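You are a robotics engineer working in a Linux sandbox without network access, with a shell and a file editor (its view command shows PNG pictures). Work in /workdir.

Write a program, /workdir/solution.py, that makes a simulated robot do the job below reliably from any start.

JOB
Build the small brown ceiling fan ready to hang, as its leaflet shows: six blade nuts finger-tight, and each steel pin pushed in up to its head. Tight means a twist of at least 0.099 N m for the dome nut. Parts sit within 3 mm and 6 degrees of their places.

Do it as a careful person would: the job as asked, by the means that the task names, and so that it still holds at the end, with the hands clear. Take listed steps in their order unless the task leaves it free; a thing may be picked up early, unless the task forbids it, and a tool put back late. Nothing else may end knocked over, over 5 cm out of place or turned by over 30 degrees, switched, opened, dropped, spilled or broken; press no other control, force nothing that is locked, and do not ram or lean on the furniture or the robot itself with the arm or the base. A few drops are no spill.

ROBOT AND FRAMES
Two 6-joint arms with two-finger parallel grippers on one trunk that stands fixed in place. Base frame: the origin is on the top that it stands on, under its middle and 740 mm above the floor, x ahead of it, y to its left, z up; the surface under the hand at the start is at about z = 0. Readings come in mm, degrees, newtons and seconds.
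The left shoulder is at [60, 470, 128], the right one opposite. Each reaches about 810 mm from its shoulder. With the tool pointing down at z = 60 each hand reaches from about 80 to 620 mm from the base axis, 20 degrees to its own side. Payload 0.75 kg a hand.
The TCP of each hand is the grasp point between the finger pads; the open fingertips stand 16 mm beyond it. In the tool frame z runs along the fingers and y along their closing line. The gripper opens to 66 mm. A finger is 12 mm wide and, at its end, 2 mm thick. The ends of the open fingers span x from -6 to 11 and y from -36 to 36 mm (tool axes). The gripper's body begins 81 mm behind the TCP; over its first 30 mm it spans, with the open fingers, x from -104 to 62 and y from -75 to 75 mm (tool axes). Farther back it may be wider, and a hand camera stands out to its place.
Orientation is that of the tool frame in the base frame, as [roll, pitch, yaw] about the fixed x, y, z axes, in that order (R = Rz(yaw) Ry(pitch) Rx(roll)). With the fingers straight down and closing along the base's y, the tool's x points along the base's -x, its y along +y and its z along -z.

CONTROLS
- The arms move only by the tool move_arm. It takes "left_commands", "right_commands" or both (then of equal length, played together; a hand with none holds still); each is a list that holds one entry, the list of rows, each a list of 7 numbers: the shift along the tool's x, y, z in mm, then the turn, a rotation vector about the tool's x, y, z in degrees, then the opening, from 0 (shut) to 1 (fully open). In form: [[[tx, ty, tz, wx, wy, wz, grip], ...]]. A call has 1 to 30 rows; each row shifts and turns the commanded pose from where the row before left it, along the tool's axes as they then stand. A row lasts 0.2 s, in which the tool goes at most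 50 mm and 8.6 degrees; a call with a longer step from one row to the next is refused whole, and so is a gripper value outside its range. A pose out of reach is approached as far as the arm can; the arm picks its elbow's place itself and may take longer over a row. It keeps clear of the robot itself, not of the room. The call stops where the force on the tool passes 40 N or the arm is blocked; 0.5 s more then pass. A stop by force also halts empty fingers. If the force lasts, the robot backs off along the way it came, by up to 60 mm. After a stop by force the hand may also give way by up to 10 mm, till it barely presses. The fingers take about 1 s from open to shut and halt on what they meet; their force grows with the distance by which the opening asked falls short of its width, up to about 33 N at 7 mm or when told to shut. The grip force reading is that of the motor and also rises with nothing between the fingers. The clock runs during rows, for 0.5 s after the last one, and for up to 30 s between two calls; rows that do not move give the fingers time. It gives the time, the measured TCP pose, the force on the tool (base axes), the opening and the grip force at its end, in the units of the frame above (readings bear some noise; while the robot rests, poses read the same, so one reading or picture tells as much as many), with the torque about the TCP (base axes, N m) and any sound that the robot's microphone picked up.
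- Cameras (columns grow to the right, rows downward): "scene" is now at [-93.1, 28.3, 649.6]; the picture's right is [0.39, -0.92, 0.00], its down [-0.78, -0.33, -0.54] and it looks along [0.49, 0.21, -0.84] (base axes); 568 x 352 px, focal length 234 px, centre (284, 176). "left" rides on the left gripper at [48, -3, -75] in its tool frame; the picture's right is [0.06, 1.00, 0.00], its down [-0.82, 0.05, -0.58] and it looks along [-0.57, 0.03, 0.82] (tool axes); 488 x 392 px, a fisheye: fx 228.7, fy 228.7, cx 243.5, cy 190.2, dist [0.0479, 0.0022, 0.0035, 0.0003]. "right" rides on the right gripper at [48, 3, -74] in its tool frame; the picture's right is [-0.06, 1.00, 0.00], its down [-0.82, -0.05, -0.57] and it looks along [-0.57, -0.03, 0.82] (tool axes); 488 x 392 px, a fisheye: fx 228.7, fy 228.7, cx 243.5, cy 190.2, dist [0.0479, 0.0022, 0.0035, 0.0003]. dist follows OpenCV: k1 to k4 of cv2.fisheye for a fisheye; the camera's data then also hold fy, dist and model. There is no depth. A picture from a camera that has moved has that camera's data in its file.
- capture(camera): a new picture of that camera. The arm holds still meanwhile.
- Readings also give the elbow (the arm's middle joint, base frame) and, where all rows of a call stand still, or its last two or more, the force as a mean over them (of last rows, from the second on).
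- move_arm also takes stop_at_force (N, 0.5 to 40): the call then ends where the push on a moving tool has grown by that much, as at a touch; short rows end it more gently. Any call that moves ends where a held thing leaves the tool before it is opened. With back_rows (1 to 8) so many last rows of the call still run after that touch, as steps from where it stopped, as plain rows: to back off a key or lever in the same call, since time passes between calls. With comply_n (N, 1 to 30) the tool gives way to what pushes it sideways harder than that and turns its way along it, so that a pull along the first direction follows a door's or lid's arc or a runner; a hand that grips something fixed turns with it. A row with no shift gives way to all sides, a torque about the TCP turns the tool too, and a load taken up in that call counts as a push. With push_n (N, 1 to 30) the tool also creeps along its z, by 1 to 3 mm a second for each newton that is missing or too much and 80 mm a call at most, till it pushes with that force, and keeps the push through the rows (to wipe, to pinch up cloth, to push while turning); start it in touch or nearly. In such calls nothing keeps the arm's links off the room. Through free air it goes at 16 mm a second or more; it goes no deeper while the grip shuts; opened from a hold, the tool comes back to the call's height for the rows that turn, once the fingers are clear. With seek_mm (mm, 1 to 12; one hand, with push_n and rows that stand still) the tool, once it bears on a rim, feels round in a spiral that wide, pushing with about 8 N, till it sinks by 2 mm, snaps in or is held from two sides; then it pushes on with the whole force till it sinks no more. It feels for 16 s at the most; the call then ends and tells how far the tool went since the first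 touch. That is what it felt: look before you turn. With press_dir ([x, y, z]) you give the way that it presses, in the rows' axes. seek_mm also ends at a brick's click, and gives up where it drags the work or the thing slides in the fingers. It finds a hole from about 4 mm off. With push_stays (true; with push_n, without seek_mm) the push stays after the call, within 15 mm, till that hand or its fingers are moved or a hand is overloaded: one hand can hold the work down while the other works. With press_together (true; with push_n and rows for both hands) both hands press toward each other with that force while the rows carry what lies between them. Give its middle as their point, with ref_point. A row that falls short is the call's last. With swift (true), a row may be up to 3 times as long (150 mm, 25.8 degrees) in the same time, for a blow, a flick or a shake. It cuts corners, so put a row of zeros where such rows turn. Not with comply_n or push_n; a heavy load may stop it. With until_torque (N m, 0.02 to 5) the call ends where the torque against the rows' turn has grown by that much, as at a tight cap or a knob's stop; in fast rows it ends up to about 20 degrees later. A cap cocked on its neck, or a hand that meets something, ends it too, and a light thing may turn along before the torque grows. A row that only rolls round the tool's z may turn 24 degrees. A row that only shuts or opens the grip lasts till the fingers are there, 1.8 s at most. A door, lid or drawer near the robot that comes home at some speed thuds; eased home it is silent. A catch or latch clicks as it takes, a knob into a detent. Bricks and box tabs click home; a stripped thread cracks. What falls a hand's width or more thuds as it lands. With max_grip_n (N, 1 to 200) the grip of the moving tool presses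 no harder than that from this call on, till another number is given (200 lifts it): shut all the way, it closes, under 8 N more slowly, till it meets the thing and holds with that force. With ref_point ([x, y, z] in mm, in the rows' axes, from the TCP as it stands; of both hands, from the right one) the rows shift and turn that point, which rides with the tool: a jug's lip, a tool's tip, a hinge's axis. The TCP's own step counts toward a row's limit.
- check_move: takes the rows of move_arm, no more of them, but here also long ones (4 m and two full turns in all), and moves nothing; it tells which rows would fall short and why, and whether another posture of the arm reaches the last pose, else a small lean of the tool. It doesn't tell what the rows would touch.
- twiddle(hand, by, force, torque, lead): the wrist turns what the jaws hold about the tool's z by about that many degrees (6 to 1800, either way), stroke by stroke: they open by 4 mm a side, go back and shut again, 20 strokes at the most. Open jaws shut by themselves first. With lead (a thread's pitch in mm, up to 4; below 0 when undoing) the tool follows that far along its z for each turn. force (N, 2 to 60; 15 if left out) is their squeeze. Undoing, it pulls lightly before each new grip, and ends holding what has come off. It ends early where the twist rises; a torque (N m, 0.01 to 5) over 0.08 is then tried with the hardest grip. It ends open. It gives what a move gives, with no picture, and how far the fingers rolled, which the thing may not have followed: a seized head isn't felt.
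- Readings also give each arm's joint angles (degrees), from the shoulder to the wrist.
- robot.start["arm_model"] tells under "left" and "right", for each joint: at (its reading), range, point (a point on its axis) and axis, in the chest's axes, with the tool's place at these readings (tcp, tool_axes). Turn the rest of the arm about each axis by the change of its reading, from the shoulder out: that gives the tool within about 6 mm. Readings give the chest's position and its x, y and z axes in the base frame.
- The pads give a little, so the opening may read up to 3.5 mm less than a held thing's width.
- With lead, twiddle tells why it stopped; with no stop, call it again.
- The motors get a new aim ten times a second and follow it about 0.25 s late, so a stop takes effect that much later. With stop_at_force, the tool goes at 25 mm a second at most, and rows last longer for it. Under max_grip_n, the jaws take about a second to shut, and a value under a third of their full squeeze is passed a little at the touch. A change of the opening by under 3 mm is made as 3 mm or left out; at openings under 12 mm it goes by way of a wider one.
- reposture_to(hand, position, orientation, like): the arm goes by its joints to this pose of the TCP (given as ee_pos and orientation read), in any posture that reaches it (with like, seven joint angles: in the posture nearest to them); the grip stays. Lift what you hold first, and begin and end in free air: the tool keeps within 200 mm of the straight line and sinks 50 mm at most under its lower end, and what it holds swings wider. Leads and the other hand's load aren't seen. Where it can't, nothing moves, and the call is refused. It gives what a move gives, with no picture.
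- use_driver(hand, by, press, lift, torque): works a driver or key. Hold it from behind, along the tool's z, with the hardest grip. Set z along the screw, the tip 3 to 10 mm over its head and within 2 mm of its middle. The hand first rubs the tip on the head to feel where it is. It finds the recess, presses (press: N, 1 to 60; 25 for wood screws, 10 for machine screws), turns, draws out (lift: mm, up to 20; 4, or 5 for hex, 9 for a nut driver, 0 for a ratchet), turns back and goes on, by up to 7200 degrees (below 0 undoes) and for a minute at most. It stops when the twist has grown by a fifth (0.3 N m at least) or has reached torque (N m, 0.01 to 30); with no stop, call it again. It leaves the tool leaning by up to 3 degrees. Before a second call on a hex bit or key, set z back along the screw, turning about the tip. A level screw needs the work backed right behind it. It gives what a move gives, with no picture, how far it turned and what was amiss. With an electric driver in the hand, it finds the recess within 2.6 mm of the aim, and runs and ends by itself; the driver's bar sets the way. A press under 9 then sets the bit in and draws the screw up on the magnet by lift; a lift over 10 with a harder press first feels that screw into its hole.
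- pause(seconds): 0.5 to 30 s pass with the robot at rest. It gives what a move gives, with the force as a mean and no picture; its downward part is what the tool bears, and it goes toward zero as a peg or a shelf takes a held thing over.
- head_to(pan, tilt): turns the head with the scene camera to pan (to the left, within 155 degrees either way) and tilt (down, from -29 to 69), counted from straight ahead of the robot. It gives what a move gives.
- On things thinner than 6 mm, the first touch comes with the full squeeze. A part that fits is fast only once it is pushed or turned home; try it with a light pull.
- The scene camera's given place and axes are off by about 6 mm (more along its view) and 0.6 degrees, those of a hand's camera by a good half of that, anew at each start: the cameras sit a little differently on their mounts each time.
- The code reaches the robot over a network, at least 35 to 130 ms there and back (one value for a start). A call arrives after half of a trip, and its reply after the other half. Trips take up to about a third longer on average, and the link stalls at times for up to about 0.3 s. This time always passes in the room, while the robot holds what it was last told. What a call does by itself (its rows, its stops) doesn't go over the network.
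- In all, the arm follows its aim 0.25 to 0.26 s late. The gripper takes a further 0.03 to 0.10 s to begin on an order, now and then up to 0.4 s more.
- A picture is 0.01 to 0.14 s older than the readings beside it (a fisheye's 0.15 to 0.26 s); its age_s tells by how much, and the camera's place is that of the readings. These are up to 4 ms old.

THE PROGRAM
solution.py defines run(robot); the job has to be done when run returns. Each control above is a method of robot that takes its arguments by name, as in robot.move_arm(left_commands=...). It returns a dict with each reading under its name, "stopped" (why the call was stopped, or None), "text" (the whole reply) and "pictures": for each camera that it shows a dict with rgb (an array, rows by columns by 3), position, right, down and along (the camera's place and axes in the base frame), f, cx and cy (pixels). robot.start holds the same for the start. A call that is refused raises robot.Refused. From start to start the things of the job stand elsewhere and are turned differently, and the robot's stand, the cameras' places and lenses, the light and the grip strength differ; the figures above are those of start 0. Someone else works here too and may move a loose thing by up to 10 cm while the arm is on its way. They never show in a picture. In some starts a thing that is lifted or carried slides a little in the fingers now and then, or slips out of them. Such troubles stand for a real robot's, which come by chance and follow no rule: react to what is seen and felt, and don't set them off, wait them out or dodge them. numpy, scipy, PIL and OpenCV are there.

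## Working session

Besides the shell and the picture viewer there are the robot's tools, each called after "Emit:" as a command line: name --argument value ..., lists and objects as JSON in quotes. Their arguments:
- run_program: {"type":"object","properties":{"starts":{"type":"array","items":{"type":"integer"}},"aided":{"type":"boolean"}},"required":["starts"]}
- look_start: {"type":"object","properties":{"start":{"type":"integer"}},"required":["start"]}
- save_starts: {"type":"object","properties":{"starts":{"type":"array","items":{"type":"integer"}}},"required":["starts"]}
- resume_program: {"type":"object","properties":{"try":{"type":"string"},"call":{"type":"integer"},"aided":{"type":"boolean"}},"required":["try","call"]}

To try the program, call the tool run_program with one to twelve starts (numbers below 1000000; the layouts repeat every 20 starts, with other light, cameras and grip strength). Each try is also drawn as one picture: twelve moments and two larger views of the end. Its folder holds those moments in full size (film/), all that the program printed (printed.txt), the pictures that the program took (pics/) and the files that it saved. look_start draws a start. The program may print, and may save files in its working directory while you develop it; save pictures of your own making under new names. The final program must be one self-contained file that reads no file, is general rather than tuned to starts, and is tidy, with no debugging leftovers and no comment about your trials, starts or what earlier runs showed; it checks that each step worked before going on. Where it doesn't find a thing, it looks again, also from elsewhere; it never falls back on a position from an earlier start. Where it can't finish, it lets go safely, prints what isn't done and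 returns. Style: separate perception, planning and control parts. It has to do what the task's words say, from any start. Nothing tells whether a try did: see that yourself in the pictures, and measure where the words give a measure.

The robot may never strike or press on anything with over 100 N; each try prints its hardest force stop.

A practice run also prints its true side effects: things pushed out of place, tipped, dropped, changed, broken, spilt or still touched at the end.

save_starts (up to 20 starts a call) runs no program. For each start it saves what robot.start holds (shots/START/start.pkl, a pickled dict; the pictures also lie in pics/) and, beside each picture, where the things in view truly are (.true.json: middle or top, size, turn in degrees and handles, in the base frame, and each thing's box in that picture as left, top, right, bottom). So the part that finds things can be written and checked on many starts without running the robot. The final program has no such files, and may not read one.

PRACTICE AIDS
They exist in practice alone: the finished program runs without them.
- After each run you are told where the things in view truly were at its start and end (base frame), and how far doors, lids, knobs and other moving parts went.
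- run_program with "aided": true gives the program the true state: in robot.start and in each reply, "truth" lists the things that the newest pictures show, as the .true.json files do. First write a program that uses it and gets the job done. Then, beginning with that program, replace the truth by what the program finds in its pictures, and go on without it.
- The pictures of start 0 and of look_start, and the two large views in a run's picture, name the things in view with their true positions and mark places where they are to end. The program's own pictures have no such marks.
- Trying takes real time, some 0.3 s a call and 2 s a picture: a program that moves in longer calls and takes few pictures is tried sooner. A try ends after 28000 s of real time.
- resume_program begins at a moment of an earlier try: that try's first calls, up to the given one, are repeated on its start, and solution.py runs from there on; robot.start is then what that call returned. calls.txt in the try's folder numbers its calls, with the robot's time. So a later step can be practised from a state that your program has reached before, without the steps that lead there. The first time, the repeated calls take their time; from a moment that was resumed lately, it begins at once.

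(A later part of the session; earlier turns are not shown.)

Emit:
run_program --starts '[30,31,32,33,34,35,36,37]' --aided true

```text
start 30: the program ran to its end; ended at 2356 s after 1214 calls; force stops 1, the hardest at 42 N; side effects: none; picture: runs/030_start30/film.png
truly, at the start (base frame, mm): short fan blade middle [370.0, -5.0, 8.0], turned 0.0 degrees; short fan blade middle [370.0, -112.0, 8.0], turned 0.0 degrees; short fan blade middle [357.0, -261.0, 8.0], turned 18.0 degrees; down rod middle [385.0, 490.0, 105.0], turned -90.0 degrees; steel pin middle [440.0, 410.0, 15.0], turned -177.0 degrees; bell canopy middle [242.0, 326.0, 33.0], turned -81.0 degrees; trim ring middle [362.0, 336.0, 6.0], turned -70.0 degrees; cup canopy middle [242.0, 469.0, 27.0], turned -97.0 degrees; shackle middle [373.0, 409.0, 31.0], turned -81.0 degrees; steel pin middle [480.0, 410.0, 15.0], turned -3.0 degrees; rubber reel middle [430.0, 335.0, 23.0], turned 0.0 degrees; steel pin middle [520.0, 410.0, 15.0], turned -177.0 degrees; dome nut middle [424.0, 161.0, 8.0], turned -80.0 degrees; dome nut middle [451.0, 234.0, 8.0], turned -91.0 degrees; dome nut middle [503.0, 162.0, 8.0], turned -73.0 degrees; dome nut middle [469.0, 97.0, 8.0], turned -97.0 degrees
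truly, at the end (base frame, mm): short fan blade middle [161.0, 165.0, 79.0], turned 175.0 degrees; short fan blade middle [417.0, -8.0, 80.0], turned -65.0 degrees; short fan blade middle [439.0, 300.0, 81.0], turned 56.0 degrees; down rod middle [385.0, 490.0, 105.0], turned -90.0 degrees; steel pin middle [440.0, 410.0, 15.0], turned -177.0 degrees; bell canopy middle [147.0, 332.0, 33.0], turned -87.0 degrees; trim ring middle [362.0, 336.0, 6.0], turned -70.0 degrees; cup canopy middle [242.0, 469.0, 27.0], turned -97.0 degrees; shackle middle [373.0, 409.0, 31.0], turned -81.0 degrees; steel pin middle [480.0, 410.0, 15.0], turned -3.0 degrees; rubber reel middle [218.0, 61.0, 10.0], turned -137.0 degrees; steel pin middle [520.0, 410.0, 15.0], turned -177.0 degrees; dome nut middle [389.0, 101.0, 87.0], turned 113.0 degrees; dome nut middle [395.0, 197.0, 87.0], turned 123.0 degrees; dome nut middle [272.0, 179.0, 86.0], turned 161.0 degrees; dome nut middle [269.0, 134.0, 86.0], turned 161.0 degrees
  self.fix_blade(joint, nuts)
    ~~~~~~~~~~~~~~^^^^^^^^^^^^^
  File "solution.py", line 2721, in fix_blade
    self.persist(self.screw_on, nut)
    ~~~~~~~~~~~~^^^^^^^^^^^^^^^^^^^^
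  File "solution.py", line 2280, in persist
    raise Trouble(str(trouble))
<run_path>.Trouble: no nut is to be found

start 31: the program ran to its end; ended at 2628 s after 1578 calls; force stops 0; side effects: none; picture: runs/030_start31/film.png
truly, at the start (base frame, mm): short fan blade middle [351.0, -5.0, 8.0], turned 4.0 degrees; short fan blade middle [370.0, -112.0, 8.0], turned 0.0 degrees; short fan blade middle [290.0, -264.0, 8.0], turned -20.0 degrees; down rod middle [385.0, 490.0, 105.0], turned -90.0 degrees; steel pin middle [440.0, 410.0, 15.0], turned -177.0 degrees; bell canopy middle [280.0, 323.0, 33.0], turned -88.0 degrees; trim ring middle [289.0, 234.0, 6.0], turned -110.0 degrees; cup canopy middle [273.0, 453.0, 27.0], turned -66.0 degrees; shackle middle [368.0, 424.0, 31.0], turned -114.0 degrees; steel pin middle [480.0, 410.0, 15.0], turned -3.0 degrees; rubber reel middle [430.0, 335.0, 23.0], turned 0.0 degrees; steel pin middle [520.0, 410.0, 15.0], turned -177.0 degrees; dome nut middle [438.0, 202.0, 8.0], turned -117.0 degrees; dome nut middle [500.0, 256.0, 8.0], turned -53.0 degrees; dome nut middle [436.0, 158.0, 8.0], turned -75.0 degrees; dome nut middle [468.0, 123.0, 8.0], turned -106.0 degrees
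truly, at the end (base frame, mm): short fan blade middle [161.0, 135.0, 80.0], turned -175.0 degrees; short fan blade middle [442.0, 8.0, 80.0], turned -55.0 degrees; short fan blade middle [411.0, 315.0, 81.0], turned 65.0 degrees; down rod middle [385.0, 490.0, 105.0], turned -90.0 degrees; bell canopy middle [280.0, 323.0, 33.0], turned -88.0 degrees; trim ring middle [289.0, 234.0, 6.0], turned -110.0 degrees; cup canopy middle [273.0, 453.0, 27.0], turned -66.0 degrees; shackle middle [368.0, 424.0, 31.0], turned -114.0 degrees; rubber reel middle [155.0, 323.0, 10.0], turned -152.0 degrees; dome nut middle [386.0, 207.0, 87.0], turned 132.0 degrees; dome nut middle [267.0, 168.0, 86.0], turned 175.0 degrees; dome nut middle [396.0, 111.0, 87.0], turned 67.0 degrees; dome nut middle [345.0, 224.0, 87.0], turned -102.0 degrees; dome nut middle [272.0, 123.0, 86.0], turned 174.0 degrees; dome nut middle [360.0, 84.0, 86.0], turned 174.0 degrees; studded fan motor middle [338.0, 153.0, 84.0], turned -84.0 degrees
.fix_blade(joint, nuts)
    ~~~~~~~~~~~~~~^^^^^^^^^^^^^
  File "solution.py", line 2721, in fix_blade
    self.persist(self.screw_on, nut)
    ~~~~~~~~~~~~^^^^^^^^^^^^^^^^^^^^
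  File "solution.py", line 2280, in persist
    raise Trouble(str(trouble))
<run_path>.Trouble: the nut is not where it was

start 32: the program ran to its end; ended at 387 s after 231 calls; force stops 7, the hardest at 47 N; side effects: sf nut is still touched; picture: runs/030_start32/film.png
truly, at the start (base frame, mm): short fan blade middle [392.0, -12.0, 8.0], turned 0.0 degrees; short fan blade middle [377.0, -112.0, 8.0], turned -1.0 degrees; short fan blade middle [331.0, -245.0, 8.0], turned -14.0 degrees; down rod middle [385.0, 490.0, 105.0], turned -90.0 degrees; steel pin middle [440.0, 410.0, 15.0], turned -177.0 degrees; bell canopy middle [232.0, 315.0, 33.0], turned -110.0 degrees; trim ring middle [349.0, 315.0, 6.0], turned -88.0 degrees; cup canopy middle [256.0, 454.0, 27.0], turned -95.0 degrees; shackle middle [379.0, 382.0, 31.0], turned -82.0 degrees; steel pin middle [480.0, 410.0, 15.0], turned -3.0 degrees; rubber reel middle [430.0, 335.0, 23.0], turned 0.0 degrees; steel pin middle [520.0, 410.0, 15.0], turned -177.0 degrees; dome nut middle [420.0, 149.0, 8.0], turned -114.0 degrees; dome nut middle [459.0, 94.0, 8.0], turned -125.0 degrees; dome nut middle [385.0, 245.0, 8.0], turned -57.0 degrees; dome nut middle [484.0, 218.0, 8.0], turned -128.0 degrees
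truly, at the end (base frame, mm): short fan blade middle [157.0, 150.0, 67.0], turned 180.0 degrees; short fan blade middle [377.0, -112.0, 8.0], turned -1.0 degrees; short fan blade middle [331.0, -245.0, 8.0], turned -14.0 degrees; down rod middle [385.0, 490.0, 105.0], turned -90.0 degrees; steel pin middle [440.0, 410.0, 15.0], turned -177.0 degrees; bell canopy middle [232.0, 315.0, 33.0], turned -110.0 degrees; trim ring middle [349.0, 315.0, 6.0], turned -88.0 degrees; cup canopy middle [256.0, 454.0, 27.0], turned -95.0 degrees; shackle middle [379.0, 382.0, 31.0], turned -82.0 degrees; steel pin middle [480.0, 410.0, 15.0], turned -3.0 degrees; rubber reel middle [430.0, 335.0, 23.0], turned 0.0 degrees; steel pin middle [520.0, 410.0, 15.0], turned -177.0 degrees; dome nut middle [420.0, 149.0, 8.0], turned -114.0 degrees; dome nut middle [240.0, 56.0, 138.0], turned -177.0 degrees; dome nut middle [464.0, 142.0, 8.0], turned -119.0 degrees; studded fan motor middle [335.0, 150.0, 84.0], turned -90.0 degrees
 self.fix_blade(joint, nuts)
    ~~~~~~~~~~~~~~^^^^^^^^^^^^^
  File "solution.py", line 2721, in fix_blade
    self.persist(self.screw_on, nut)
    ~~~~~~~~~~~~^^^^^^^^^^^^^^^^^^^^
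  File "solution.py", line 2280, in persist
    raise Trouble(str(trouble))
<run_path>.Trouble: a pose is out of reach

start 33: the program ran to its end; ended at 727 s after 381 calls; force stops 0; side effects: none; picture: runs/030_start33/film.png
truly, at the start (base frame, mm): short fan blade middle [358.0, -14.0, 8.0], turned 1.0 degrees; short fan blade middle [382.0, -116.0, 8.0], turned -1.0 degrees; short fan blade middle [331.0, -260.0, 8.0], turned -13.0 degrees; down rod middle [385.0, 490.0, 105.0], turned -90.0 degrees; steel pin middle [440.0, 410.0, 15.0], turned -177.0 degrees; bell canopy middle [237.0, 330.0, 33.0], turned -93.0 degrees; trim ring middle [398.0, 281.0, 6.0], turned -85.0 degrees; cup canopy middle [237.0, 447.0, 27.0], turned -91.0 degrees; shackle middle [360.0, 375.0, 31.0], turned -81.0 degrees; steel pin middle [480.0, 410.0, 15.0], turned -3.0 degrees; rubber reel middle [430.0, 335.0, 23.0], turned 0.0 degrees; steel pin middle [520.0, 410.0, 15.0], turned -177.0 degrees; dome nut middle [503.0, 344.0, 8.0], turned -113.0 degrees; dome nut middle [377.0, 236.0, 8.0], turned -96.0 degrees; dome nut middle [472.0, 300.0, 8.0], turned -109.0 degrees; dome nut middle [456.0, 98.0, 8.0], turned -112.0 degrees
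truly, at the end (base frame, mm): short fan blade middle [156.0, 157.0, 80.0], turned 177.0 degrees; short fan blade middle [418.0, -6.0, 66.0], turned -62.0 degrees; short fan blade middle [331.0, -260.0, 8.0], turned -13.0 degrees; down rod middle [385.0, 490.0, 105.0], turned -90.0 degrees; steel pin middle [440.0, 410.0, 15.0], turned -177.0 degrees; bell canopy middle [237.0, 330.0, 33.0], turned -93.0 degrees; trim ring middle [398.0, 281.0, 6.0], turned -85.0 degrees; cup canopy middle [237.0, 447.0, 27.0], turned -91.0 degrees; shackle middle [360.0, 375.0, 31.0], turned -81.0 degrees; steel pin middle [480.0, 410.0, 15.0], turned -3.0 degrees; rubber reel middle [430.0, 335.0, 23.0], turned 0.0 degrees; steel pin middle [520.0, 410.0, 15.0], turned -177.0 degrees; dome nut middle [266.0, 175.0, 86.0], turned 108.0 degrees; dome nut middle [381.0, 221.0, 7.0], turned 159.0 degrees; dome nut middle [265.0, 131.0, 86.0], turned -131.0 degrees; dome nut middle [458.0, 98.0, 8.0], turned -115.0 degrees
fix_blade(joint, nuts)
    ~~~~~~~~~~~~~~^^^^^^^^^^^^^
  File "solution.py", line 2721, in fix_blade
    self.persist(self.screw_on, nut)
    ~~~~~~~~~~~~^^^^^^^^^^^^^^^^^^^^
  File "solution.py", line 2280, in persist
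    raise Trouble(str(trouble))
<run_path>.Trouble: no way to move the nut aside

start 34: the program ran to its end; ended at 1558 s after 984 calls; force stops 1, the hardest at 40 N; side effects: sf nut is still touched; picture: runs/030_start34/film.png
truly, at the start (base frame, mm): short fan blade middle [365.0, -9.0, 8.0], turned 3.0 degrees; short fan blade middle [370.0, -112.0, 8.0], turned 0.0 degrees; short fan blade middle [396.0, -246.0, 8.0], turned 13.0 degrees; down rod middle [385.0, 490.0, 105.0], turned -90.0 degrees; steel pin middle [440.0, 410.0, 15.0], turned -177.0 degrees; bell canopy middle [236.0, 301.0, 33.0], turned -93.0 degrees; trim ring middle [322.0, 318.0, 6.0], turned -100.0 degrees; cup canopy middle [227.0, 438.0, 27.0], turned -79.0 degrees; shackle middle [361.0, 417.0, 31.0], turned -127.0 degrees; steel pin middle [480.0, 410.0, 15.0], turned -3.0 degrees; rubber reel middle [430.0, 335.0, 23.0], turned 0.0 degrees; steel pin middle [520.0, 410.0, 15.0], turned -177.0 degrees; dome nut middle [488.0, 276.0, 8.0], turned -120.0 degrees; dome nut middle [423.0, 91.0, 8.0], turned -113.0 degrees; dome nut middle [418.0, 174.0, 8.0], turned -122.0 degrees; dome nut middle [466.0, 81.0, 8.0], turned -76.0 degrees
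truly, at the end (base frame, mm): short fan blade middle [156.0, 162.0, 80.0], turned 176.0 degrees; short fan blade middle [413.0, -8.0, 80.0], turned -64.0 degrees; short fan blade middle [396.0, -246.0, 8.0], turned 13.0 degrees; down rod middle [385.0, 490.0, 105.0], turned -90.0 degrees; bell canopy middle [236.0, 301.0, 33.0], turned -93.0 degrees; trim ring middle [322.0, 318.0, 6.0], turned -100.0 degrees; cup canopy middle [227.0, 438.0, 27.0], turned -79.0 degrees; shackle middle [361.0, 417.0, 31.0], turned -127.0 degrees; rubber reel middle [430.0, 335.0, 23.0], turned 0.0 degrees; dome nut middle [345.0, 80.0, 86.0], turned 109.0 degrees; dome nut middle [385.0, 100.0, 94.0], turned -166.0 degrees; dome nut middle [453.0, 162.0, 8.0], turned -122.0 degrees; studded fan motor middle [334.0, 151.0, 84.0], turned -93.0 degrees; ceiling fan leaflet middle [627.0, 118.0, 133.0], turned -91.0 degrees; red lead middle [295.0, -522.0, 3.0]; black lead middle [295.0, -400.0, 3.0]
^^^^^^^^^^^^^^^^^
  File "solution.py", line 2280, in persist
    raise Trouble(str(trouble))
<run_path>.Trouble: the left arm was stopped: stopped in row 4 (left hand): the force on the tool passed its limit at 40 N (the readings are from after the stop); the commanded pose is now the measured one

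start 35: the program ran to its end; ended at 1600 s after 860 calls; force stops 0; side effects: none; picture: runs/030_start35/film.png
truly, at the start (base frame, mm): short fan blade middle [345.0, -2.0, 8.0], turned -4.0 degrees; short fan blade middle [381.0, -111.0, 8.0], turned 1.0 degrees; short fan blade middle [402.0, -218.0, 8.0], turned 4.0 degrees; down rod middle [385.0, 490.0, 105.0], turned -90.0 degrees; steel pin middle [440.0, 410.0, 15.0], turned -177.0 degrees; bell canopy middle [161.0, 224.0, 33.0], turned -105.0 degrees; trim ring middle [339.0, 275.0, 6.0], turned -113.0 degrees; cup canopy middle [270.0, 380.0, 27.0], turned -96.0 degrees; shackle middle [442.0, 282.0, 31.0], turned -89.0 degrees; steel pin middle [480.0, 410.0, 15.0], turned -3.0 degrees; rubber reel middle [430.0, 335.0, 23.0], turned 0.0 degrees; steel pin middle [520.0, 410.0, 15.0], turned -177.0 degrees; dome nut middle [373.0, 394.0, 8.0], turned -108.0 degrees; dome nut middle [495.0, 306.0, 8.0], turned -94.0 degrees; dome nut middle [443.0, 136.0, 8.0], turned -63.0 degrees; dome nut middle [491.0, 178.0, 8.0], turned -78.0 degrees
truly, at the end (base frame, mm): short fan blade middle [156.0, 155.0, 80.0], turned 178.0 degrees; short fan blade middle [419.0, -7.0, 80.0], turned -62.0 degrees; short fan blade middle [402.0, -218.0, 8.0], turned 4.0 degrees; down rod middle [385.0, 490.0, 105.0], turned -90.0 degrees; steel pin middle [440.0, 410.0, 15.0], turned -177.0 degrees; bell canopy middle [183.0, 281.0, 33.0], turned -59.0 degrees; trim ring middle [339.0, 275.0, 6.0], turned -113.0 degrees; cup canopy middle [270.0, 380.0, 27.0], turned -96.0 degrees; shackle middle [442.0, 282.0, 31.0], turned -89.0 degrees; steel pin middle [480.0, 410.0, 15.0],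 turned -3.0 degrees; rubber reel middle [430.0, 335.0, 23.0], turned 0.0 degrees; steel pin middle [520.0, 410.0, 15.0], turned -177.0 degrees; dome nut middle [356.0, 442.0, 7.0], turned -168.0 degrees; dome nut middle [220.0, 61.0, 7.0], turned 134.0 degrees; dome nut middle [387.0, 101.0, 86.0], turned 175.0 degrees; dome nut middle [266.0, 174.0, 86.0], turned 164.0 degrees

start 36: the program ran to its end; ended at 1041 s after 512 calls; force stops 0; side effects: none; picture: runs/030_start36/film.png
truly, at the start (base frame, mm): short fan blade middle [317.0, -6.0, 8.0], turned 4.0 degrees; short fan blade middle [370.0, -112.0, 8.0], turned 0.0 degrees; short fan blade middle [357.0, -220.0, 8.0], turned -4.0 degrees; down rod middle [385.0, 490.0, 105.0], turned -90.0 degrees; steel pin middle [440.0, 410.0, 15.0], turned -177.0 degrees; bell canopy middle [173.0, 288.0, 33.0], turned -83.0 degrees; trim ring middle [300.0, 302.0, 6.0], turned -78.0 degrees; cup canopy middle [233.0, 448.0, 27.0], turned -102.0 degrees; shackle middle [369.0, 367.0, 31.0], turned -65.0 degrees; steel pin middle [480.0, 410.0, 15.0], turned -3.0 degrees; rubber reel middle [430.0, 335.0, 23.0], turned 0.0 degrees; steel pin middle [520.0, 410.0, 15.0], turned -177.0 degrees; dome nut middle [402.0, 227.0, 8.0], turned -70.0 degrees; dome nut middle [483.0, 311.0, 8.0], turned -55.0 degrees; dome nut middle [452.0, 258.0, 8.0], turned -111.0 degrees; dome nut middle [450.0, 129.0, 8.0], turned -64.0 degrees
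truly, at the end (base frame, mm): short fan blade middle [317.0, -6.0, 8.0], turned 4.0 degrees; short fan blade middle [370.0, -112.0, 8.0], turned 0.0 degrees; short fan blade middle [357.0, -220.0, 8.0], turned -4.0 degrees; down rod middle [335.0, 150.0, 205.0], turned -92.0 degrees; bell canopy middle [336.0, 149.0, 131.0], turned -9.0 degrees; trim ring middle [335.0, 149.0, 170.0], turned -108.0 degrees; cup canopy middle [219.0, 447.0, 29.0], turned -115.0 degrees; shackle middle [369.0, 367.0, 31.0], turned -65.0 degrees; steel pin middle [401.0, 279.0, 5.0], turned -149.0 degrees; rubber reel middle [430.0, 335.0, 23.0], turned 1.0 degrees; steel pin middle [520.0, 410.0, 15.0], turned -177.0 degrees; dome nut middle [450.0, 129.0, 8.0], turned -64.0 degrees; dome nut middle [497.0, 39.0, 8.0], turned -127.0 degrees; dome nut middle [411.0, 91.0, 8.0], turned -111.0 degrees; studded fan motor middle [335.0, 150.0, 84.0], turned -90.0 degrees; red lead middle [295.0, -522.0, 3.0]
 line 2978, in experiment
    for joint in HANGER_JOINTS: job.persist(job.mount, joint, tries=5)
                                ~~~~~~~~~~~^^^^^^^^^^^^^^^^^^^^^^^^^^^
  File "solution.py", line 2280, in persist
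    raise Trouble(str(trouble))
<run_path>.Trouble: no way to move the cup canopy aside

start 37: the program ran to its end; ended at 975 s after 504 calls; force stops 1, the hardest at 49 N; side effects: none; picture: runs/030_start37/film.png
truly, at the start (base frame, mm): short fan blade middle [348.0, -1.0, 8.0], turned 2.0 degrees; short fan blade middle [366.0, -116.0, 8.0], turned -2.0 degrees; short fan blade middle [508.0, -224.0, 8.0], turned 0.0 degrees; down rod middle [385.0, 490.0, 105.0], turned -90.0 degrees; steel pin middle [440.0, 410.0, 15.0], turned -177.0 degrees; bell canopy middle [255.0, 313.0, 33.0], turned -88.0 degrees; trim ring middle [367.0, 243.0, 6.0], turned -56.0 degrees; cup canopy middle [240.0, 475.0, 27.0], turned -95.0 degrees; shackle middle [399.0, 381.0, 31.0], turned -67.0 degrees; steel pin middle [480.0, 410.0, 15.0], turned -3.0 degrees; rubber reel middle [430.0, 335.0, 23.0], turned 0.0 degrees; steel pin middle [520.0, 410.0, 15.0], turned -177.0 degrees; dome nut middle [459.0, 195.0, 8.0], turned -69.0 degrees; dome nut middle [433.0, 256.0, 8.0], turned -63.0 degrees; dome nut middle [504.0, 285.0, 8.0], turned -106.0 degrees; dome nut middle [417.0, 75.0, 8.0], turned -120.0 degrees
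truly, at the end (base frame, mm): short fan blade middle [348.0, -1.0, 8.0], turned 2.0 degrees; short fan blade middle [366.0, -116.0, 8.0], turned -2.0 degrees; short fan blade middle [508.0, -224.0, 8.0], turned 0.0 degrees; down rod middle [335.0, 150.0, 205.0], turned -94.0 degrees; steel pin middle [472.0, 379.0, 10.0], turned 57.0 degrees; bell canopy middle [335.0, 149.0, 131.0], turned -148.0 degrees; trim ring middle [335.0, 149.0, 170.0], turned -73.0 degrees; cup canopy middle [335.0, 150.0, 203.0], turned -42.0 degrees; shackle middle [422.0, 359.0, 20.0], turned 87.0 degrees; rubber reel middle [430.0, 329.0, 23.0], turned -1.0 degrees; dome nut middle [459.0, 195.0, 8.0], turned -69.0 degrees; dome nut middle [433.0, 256.0, 8.0], turned -63.0 degrees; dome nut middle [504.0, 285.0, 8.0], turned -106.0 degrees; dome nut middle [417.0, 75.0, 8.0], turned -120.0 degrees; dome nut middle [486.0, 140.0, 8.0], turned -55.0 degrees; dome nut middle [416.0, 112.0, 8.0], turned -93.0 degrees
y", line 2978, in experiment
    for joint in HANGER_JOINTS: job.persist(job.mount, joint, tries=5)
                                ~~~~~~~~~~~^^^^^^^^^^^^^^^^^^^^^^^^^^^
  File "solution.py", line 2280, in persist
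    raise Trouble(str(trouble))
<run_path>.Trouble: no way to move the shackle aside
```

```bash
cd /workdir; for n in 30 31; do echo "=== $n"; grep -E "^==|^trouble|stop|^> (search|park|confirm)|< turn_in|DROPPED" runs/030_start$n/log.txt | grep -v "torque against\|Trouble\|grown" | cut -c1-150 | sed 's/  wall.*//' ; done
```

```text
=== 30
== surveyed  call 43  t 66  cpu 21
== done blade#0  call 73  t 128  cpu 25
< turn_in [1.14 1.26 8.79]
trouble: the nut does not take to its stud
< turn_in [-0.14  0.24  7.57]
   #175 move_arm: stopped in row 10 (left hand): the torque grew by the amount asked; the commanded pose is now the measured one
== done nut#1  call 198  t 344  cpu 28
< turn_in [0.2  0.09 8.  ]
   #254 move_arm: stopped in row 8 (left hand): the torque grew by the amount asked; the commanded pose is now the measured one
== done nut#2  call 274  t 484  cpu 30
== done nut#1  call 291  t 507  cpu 31
> park blade(372,-112,8)  @293
== done blade#3  call 349  t 603  cpu 37
< turn_in [-0.04 -0.19  7.92]
   #395 move_arm: stopped in row 9 (left hand): the torque grew by the amount asked; the commanded pose is now the measured one
== done nut#4  call 417  t 731  cpu 39
> park nut(379,222,7)  @417
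< turn_in [ 0.1  -0.18  7.82]
   #493 move_arm: stopped in row 7 (left hand): the torque grew by the amount asked; the commanded pose is now the measured one
== done nut#5  call 514  t 916  cpu 50
== done nut#4  call 531  t 937  cpu 51
> park reel(432,333,23)  @533
> park blade(358,-264,8)  @554
== done blade#6  call 602  t 1052  cpu 58
> park nut(427,157,7)  @602
< turn_in [ 0.58 -0.41  6.9 ]
   #672 move_arm: stopped in row 8 (left hand): the torque grew by the amount asked; the commanded pose is now the measured one
== done nut#7  call 691  t 1232  cpu 69
> park nut(505,159,7)  @691
< turn_in [ 0.12 -0.14  5.61]
   #765 move_arm: stopped in row 9 (left hand): the torque grew by the amount asked; the commanded pose is now the measured one
   #772 move_arm: stopped in row 4 (left hand): the torque grew by the amount asked; the commanded pose is now the measured one
   #783 move_arm: stopped in row 7 (left hand): the held thing left the tool; the commanded pose is now the measured one
   #790 move_arm: stopped in row 5 (left hand): the held thing left the tool; the commanded pose is now the measured one
   #800 move_arm: stopped in row 4 (left hand): the held thing left the tool; the commanded pose is now the measured one
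== done nut#8  call 827  t 1449  cpu 81
   #837 move_arm: stopped in row 5 (left hand): the held thing left the tool; the commanded pose is now the measured one
   #846 move_arm: stopped in row 5 (left hand): the held thing left the tool; the commanded pose is now the measured one
trouble: the nut is not where it was
> search nut [391.75 196.03  90.25]  @850
> confirm nut    @856
> confirm nut    @870
> confirm nut    @886
> search nut  @912
> confirm nut    @926
> confirm nut    @936
   #944 move_arm: stopped in row 4 (left hand): the force on the tool passed its limit at 42 N (the readings are from after the stop); the commanded p
trouble: the left arm was stopped: stopped in row 4 (left hand): the force on the tool passed its limit at 42 N (the readings are from after the stop)
> search nut  @946
> confirm nut    @961
trouble: no nut is to be found
> search nut  @990
> confirm nut    @1003
trouble: no nut is to be found
> search nut  @1028
trouble: no nut is to be found
> search nut  @1059
> confirm nut    @1071
trouble: no nut is to be found
> search nut  @1100
> confirm nut    @1113
trouble: no nut is to be found
> search nut  @1139
> confirm nut    @1143
trouble: no nut is to be found
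> search nut  @1177
> confirm nut    @1189
trouble: no nut is to be found
=== 31
== surveyed  call 41  t 68  cpu 21
== done blade#0  call 68  t 128  cpu 23
< turn_in [-0.45 -0.12  7.78]
   #135 move_arm: stopped in row 8 (left hand): the torque grew by the amount asked; the commanded pose is now the measured one
== done nut#1  call 158  t 294  cpu 25
< turn_in [ 0.23 -0.35  4.46]
   #213 move_arm: stopped in row 8 (left hand): the torque grew by the amount asked; the commanded pose is now the measured one
== done nut#2  call 234  t 441  cpu 27
== done nut#1  call 251  t 463  cpu 28
> park blade(371,-113,8)  @253
== done blade#3  call 320  t 576  cpu 32
< turn_in [-0.49 -0.22  8.16]
   #375 move_arm: stopped in row 7 (left hand): the torque grew by the amount asked; the commanded pose is now the measured one
== done nut#4  call 397  t 724  cpu 34
> park nut(413,242,7)  @397
< turn_in [ 0.21 -0.    7.62]
   #472 move_arm: stopped in row 8 (left hand): the torque grew by the amount asked; the commanded pose is now the measured one
== done nut#5  call 487  t 902  cpu 42
== done nut#4  call 504  t 925  cpu 43
> park reel(433,332,23)  @506
> park blade(290,-264,8)  @527
== done blade#6  call 575  t 1045  cpu 48
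> park nut(440,199,7)  @575
   #591 move_arm: stopped in row 7 (left hand): the held thing left the tool; the commanded pose is now the measured one
trouble: the left arm was stopped: stopped in row 7 (left hand): the held thing left the tool; the commanded pose is now the measured one
> search nut [478.61  91.29  21.49]  @594
> confirm nut    @600
< turn_in [ 0.5  -0.3   7.14]
   #657 move_arm: stopped in row 9 (left hand): the torque grew by the amount asked; the commanded pose is now the measured one
== done nut#7  call 679  t 1260  cpu 63
> park nut(440,154,7)  @679
< turn_in [0.43 0.04 6.93]
   #750 move_arm: stopped in row 9 (left hand): the torque grew by the amount asked; the commanded pose is now the measured one
   #761 move_arm: stopped in row 7 (left hand): the held thing left the tool; the commanded pose is now the measured one
   #772 move_arm: stopped in row 7 (left hand): the held thing left the tool; the commanded pose is now the measured one
   #777 move_arm: stopped in row 4 (left hand): the torque grew by the amount asked; the commanded pose is now the measured one
   #788 move_arm: stopped in row 4 (left hand): the held thing left the tool; the commanded pose is now the measured one
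   #793 move_arm: stopped in row 4 (left hand): the held thing left the tool; the commanded pose is now the measured one
   #801 move_arm: stopped in row 4 (left hand): the held thing left the tool; the commanded pose is now the measured one
   #806 move_arm: stopped in row 4 (left hand): the torque grew by the amount asked; the commanded pose is now the measured one
trouble: the left hand is held back
   #820 move_arm: stopped in row 4 (left hand): the held thing left the tool; the commanded pose is now the measured one
   #826 move_arm: stopped in row 4 (left hand): the held thing left the tool; the commanded pose is now the measured one
   #836 move_arm: stopped in row 4 (left hand): the held thing left the tool; the commanded pose is now the measured one
   #847 move_arm: stopped in row 4 (left hand): the held thing left the tool; the commanded pose is now the measured one
   #857 move_arm: stopped in row 4 (left hand): the held thing left the tool; the commanded pose is now the measured one
   #862 move_arm: stopped in row 4 (left hand): the held thing left the tool; the commanded pose is now the measured one
   #867 move_arm: stopped in row 4 (left hand): the held thing left the tool; the commanded pose is now the measured one
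   #874 move_arm: stopped in row 4 (left hand): the held thing left the tool; the commanded pose is now the measured one
   #881 move_arm: stopped in row 4 (left hand): the held thing left the tool; the commanded pose is now the measured one
   #889 move_arm: stopped in row 4 (left hand): the held thing left the tool; the commanded pose is now the measured one
   #895 move_arm: stopped in row 4 (left hand): the held thing left the tool; the commanded pose is now the measured one
   #901 move_arm: stopped in row 4 (left hand): the held thing left the tool; the commanded pose is now the measured one
trouble: the nut does not become tight
   #911 move_arm: stopped in row 5 (left hand): the held thing left the tool; the commanded pose is now the measured one
   #917 move_arm: stopped in row 4 (left hand): the held thing left the tool; the commanded pose is now the measured one
   #928 move_arm: stopped in row 4 (left hand): the held thing left the tool; the commanded pose is now the measured one
   #933 move_arm: stopped in row 4 (left hand): the held thing left the tool; the commanded pose is now the measured one
   #944 move_arm: stopped in row 4 (left hand): the held thing left the tool; the commanded pose is now the measured one
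   #950 move_arm: stopped in row 4 (left hand): the held thing left the tool; the commanded pose is now the measured one
   #956 move_arm: stopped in row 4 (left hand): the held thing left the tool; the commanded pose is now the measured one
   #966 move_arm: stopped in row 4 (left hand): the held thing left the tool; the commanded pose is now the measured one
   #972 move_arm: stopped in row 4 (left hand): the held thing left the tool; the commanded pose is now the measured one
   #983 move_arm: stopped in row 4 (left hand): the held thing left the tool; the commanded pose is now the measured one
   #992 move_arm: stopped in row 4 (left hand): the held thing left the tool; the commanded pose is now the measured one
   #998 move_arm: stopped in row 4 (left hand): the held thing left the tool; the commanded pose is now the measured one
trouble: the nut does not become tight
   #1010 move_arm: stopped in row 4 (left hand): the held thing left the tool; the commanded pose is now the measured one
   #1021 move_arm: stopped in row 4 (left hand): the held thing left the tool; the commanded pose is now the measured one
   #1032 move_arm: stopped in row 4 (left hand): the held thing left the tool; the commanded pose is now the measured one
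   #1043 move_arm: stopped in row 4 (left hand): the held thing left the tool; the commanded pose is now the measured one
   #1049 move_arm: stopped in row 4 (left hand): the held thing left the tool; the commanded pose is now the measured one
   #1058 move_arm: stopped in row 3 (left hand): the torque grew by the amount asked; the commanded pose is now the measured one
   #1064 move_arm: stopped in row 5 (left hand): the held thing left the tool; the commanded pose is now the measured one
   #1072 move_arm: stopped in row 4 (left hand): the held thing left the tool; the commanded pose is now the measured one
   #1079 move_arm: stopped in row 4 (left hand): the held thing left the tool; the commanded pose is now the measured one
   #1086 move_arm: stopped in row 4 (left hand): the held thing left the tool; the commanded pose is now the measured one
   #1091 move_arm: stopped in row 4 (left hand): the held thing left the tool; the commanded pose is now the measured one
   #1097 move_arm: stopped in row 4 (left hand): the held thing left the tool; the commanded pose is now the measured one
trouble: the nut does not become tight
   #1108 move_arm: stopped in row 4 (left hand): the torque grew by the amount asked; the commanded pose is now the measured one
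   #1112 move_arm: stopped in row 5 (left hand): the held thing left the tool; the commanded pose is now the measured one
   #1123 move_arm: stopped in row 4 (left hand): the held thing left the tool; the commanded pose is now the measured one
   #1132 move_arm: stopped in row 4 (left hand): the held thing left the tool; the commanded pose is now the measured one
   #1140 move_arm: stopped in row 4 (left hand): the held thing left the tool; the commanded pose is now the measured one
   #1147 move_arm: stopped in row 4 (left hand): the held thing left the tool; the commanded pose is now the measured one
   #1153 move_arm: stopped in row 4 (left hand): the held thing left the tool; the commanded pose is now the measured one
   #1164 move_arm: stopped in row 4 (left hand): the held thing left the tool; the commanded pose is now the measured one
   #1171 move_arm: stopped in row 4 (left hand): the held thing left the tool; the commanded pose is now the measured one
   #1178 move_arm: stopped in row 4 (left hand): the held thing left the tool; the commanded pose is now the measured one
   #1185 move_arm: stopped in row 5 (left hand): the held thing left the tool; the commanded pose is now the measured one
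   #1191 move_arm: stopped in row 4 (left hand): the held thing left the tool; the commanded pose is now the measured one
trouble: the nut does not become tight
   #1203 move_arm: stopped in row 4 (left hand): the held thing left the tool; the commanded pose is now the measured one
   #1214 move_arm: stopped in row 4 (left hand): the held thing left the tool; the commanded pose is now the measured one
   #1240 move_arm: stopped in row 4 (left hand): the held thing left the tool; the commanded pose is now the measured one
   #1248 move_arm: stopped in row 4 (left hand): the held thing left the tool; the commanded pose is now the measured one
   #1254 move_arm: stopped in row 4 (left hand): the held thing left the tool; the commanded pose is now the measured one
   #1259 move_arm: stopped in row 4 (left hand): the held thing left the tool; the commanded pose is now the measured one
   #1267 move_arm: stopped in row 4 (left hand): the held thing left the tool; the commanded pose is now the measured one
   #1273 move_arm: stopped in row 4 (left hand): the held thing left the tool; the commanded pose is now the measured one
   #1278 move_arm: stopped in row 4 (left hand): the held thing left the tool; the commanded pose is now the measured one
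   #1283 move_arm: stopped in row 4 (left hand): the held thing left the tool; the commanded pose is now the measured one
   #1289 move_arm: stopped in row 4 (left hand): the held thing left the tool; the commanded pose is now the measured one
trouble: the nut does not become tight
   #1300 move_arm: stopped in row 7 (left hand): the held thing left the tool; the commanded pose is now the measured one
   #1311 move_arm: stopped in row 4 (left hand): the held thing left the tool; the commanded pose is now the measured one
   #1337 move_arm: stopped in row 4 (left hand): the held thing left the tool; the commanded pose is now the measured one
   #1343 move_arm: stopped in row 4 (left hand): the held thing left the tool; the commanded pose is now the measured one
   #1353 move_arm: stopped in row 4 (left hand): the held thing left the tool; the commanded pose is now the measured one
   #1361 move_arm: stopped in row 4 (left hand): the held thing left the tool; the commanded pose is now the measured one
   #1371 move_arm: stopped in row 4 (left hand): the held thing left the tool; the commanded pose is now the measured one
   #1376 move_arm: stopped in row 3 (left hand): the held thing left the tool; the commanded pose is now the measured one
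   #1383 move_arm: stopped in row 4 (left hand): the held thing left the tool; the commanded pose is now the measured one
   #1390 move_arm: stopped in row 4 (left hand): the held thing left the tool; the commanded pose is now the measured one
   #1397 move_arm: stopped in row 4 (left hand): the held thing left the tool; the commanded pose is now the measured one
trouble: the nut does not become tight
   #1407 move_arm: stopped in row 4 (left hand): the held thing left the tool; the commanded pose is now the measured one
   #1416 move_arm: stopped in row 4 (left hand): the held thing left the tool; the commanded pose is now the measured one
   #1427 move_arm: stopped in row 5 (left hand): the held thing left the tool; the commanded pose is now the measured one
   #1437 move_arm: stopped in row 4 (left hand): the held thing left the tool; the commanded pose is now the measured one
   #1445 move_arm: stopped in row 4 (left hand): the held thing left the tool; the commanded pose is now the measured one
   #1456 move_arm: stopped in row 4 (left hand): the held thing left the tool; the commanded pose is now the measured one
   #1462 move_arm: stopped in row 4 (left hand): the held thing left the tool; the commanded pose is now the measured one
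   #1471 move_arm: stopped in row 4 (left hand): the held thing left the tool; the commanded pose is now the measured one
   #1478 move_arm: stopped in row 4 (left hand): the held thing left the tool; the commanded pose is now the measured one
   #1484 move_arm: stopped in row 4 (left hand): the held thing left the tool; the commanded pose is now the measured one
   #1490 move_arm: stopped in row 4 (left hand): the held thing left the tool; the commanded pose is now the measured one
   #1498 move_arm: stopped in row 4 (left hand): the held thing left the tool; the commanded pose is now the measured one
trouble: the nut does not become tight
   #1509 move_arm: stopped in row 4 (left hand): the held thing left the tool; the commanded pose is now the measured one
   #1517 move_arm: stopped in row 4 (left hand): the held thing left the tool; the commanded pose is now the measured one
   #1528 move_arm: stopped in row 4 (left hand): the held thing left the tool; the commanded pose is now the measured one
   #1539 move_arm: stopped in row 4 (left hand): the held thing left the tool; the commanded pose is now the measured one
   #1550 move_arm: stopped in row 4 (left hand): the held thing left the tool; the commanded pose is now the measured one
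   #1556 move_arm: stopped in row 4 (left hand): the held thing left the tool; the commanded pose is now the measured one
   #1564 move_arm: stopped in row 4 (left hand): the held thing left the tool; the commanded pose is now the measured one
   #1570 move_arm: stopped in row 4 (left hand): the held thing left the tool; the commanded pose is now the measured one
   #1576 move_arm: stopped in row 3 (left hand): the torque grew by the amount asked; the commanded pose is now the measured one
trouble: the nut is not where it was
```

```bash
cd /workdir; ls; ls runs | tail -12; wc -l src/*.py; cat dev/x_full.py; cat /tmp/x.py
```

```text
dbg_048.jpg
dbg_078.jpg
dbg_204.jpg
dbg_333.jpg
dev
pics
runs
shots
solution.py
src
start0
tools
view
029_start26
029_start27
029_start28
029_start29
030_start30
030_start31
030_start32
030_start33
030_start34
030_start35
030_start36
030_start37
   234 src/a_geometry.py
   179 src/b_parts.py
   328 src/c_vision.py
   189 src/d_chain.py
   198 src/e_scene.py
   176 src/f_planning.py
   248 src/g_grasps.py
   210 src/h_control.py
   191 src/i_survey.py
   297 src/j_handling.py
   510 src/k_job.py
  2760 total

LIMIT = 3300
DROPS = {}
def _inject(job, drops):
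    take0 = Assembly.take
    def take(self, arm, thing, stance):
        take0(self, arm, thing, stance)
        if not thing.fitted and thing.kind in drops and stance.grasp.mounts:
            drops.remove(thing.kind)
            tilt = {NUT: 35, SHACKLE: 35, CUP: 35, REEL: 0, PIN: 0, ROD: 0}.get(thing.kind, 0)
            for t in (tilt, -tilt, 0):
                goal = moved(arm.tool @ turn(y=t), (-22 * (thing.kind is ROD), 0, 12 * (t != 0)))
                q = arm.planner.posture(goal)
                if q is not None and arm.planner.gap(q, self.room.obstacles([thing]), arm.width, arm.hold.skin) > 0: break
            arm.line(goal, touching=True); arm.open_to(arm.width + 14); self.robot.pause(seconds=1.5)
            print('DROPPED', thing.kind.name); raise Trouble('dropped on purpose')
    Assembly.take = take
def experiment(R, job):
    n = int(_os.getcwd().split('start')[-1])
    job = Assembly(R)
    if n not in DROPS:
        survey0 = Assembly.choose_berth
        Assembly.choose_berth = lambda s: (survey0(s), checkpoint(s, 'surveyed'))
        job.build()
    else:
        job.survey(); job.choose_berth(); checkpoint(job, 'surveyed')
        drops = list(DROPS[n]); _inject(job, drops)
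        if NUT in drops:
            for joint, nuts in BLADE_JOINTS[:2]: job.fix_blade(joint, nuts)
        else:
            job.open_joints = []
            for joint in HANGER_JOINTS: job.persist(job.mount, joint, tries=5)
            job.persist(job.check_pins, HANGER_JOINTS[-3], HANGER_JOINTS[-1], tries=3)
    job.finish(); print('FINISHED'); truth(job, None, 60)
DROPS = {35: [NUT] * 4 + [BLADE], 36: [PIN, BELL, RING, CUP, SHACKLE, REEL], 37: [ROD, PIN, PIN, CUP, SHACKLE, REEL]}
```

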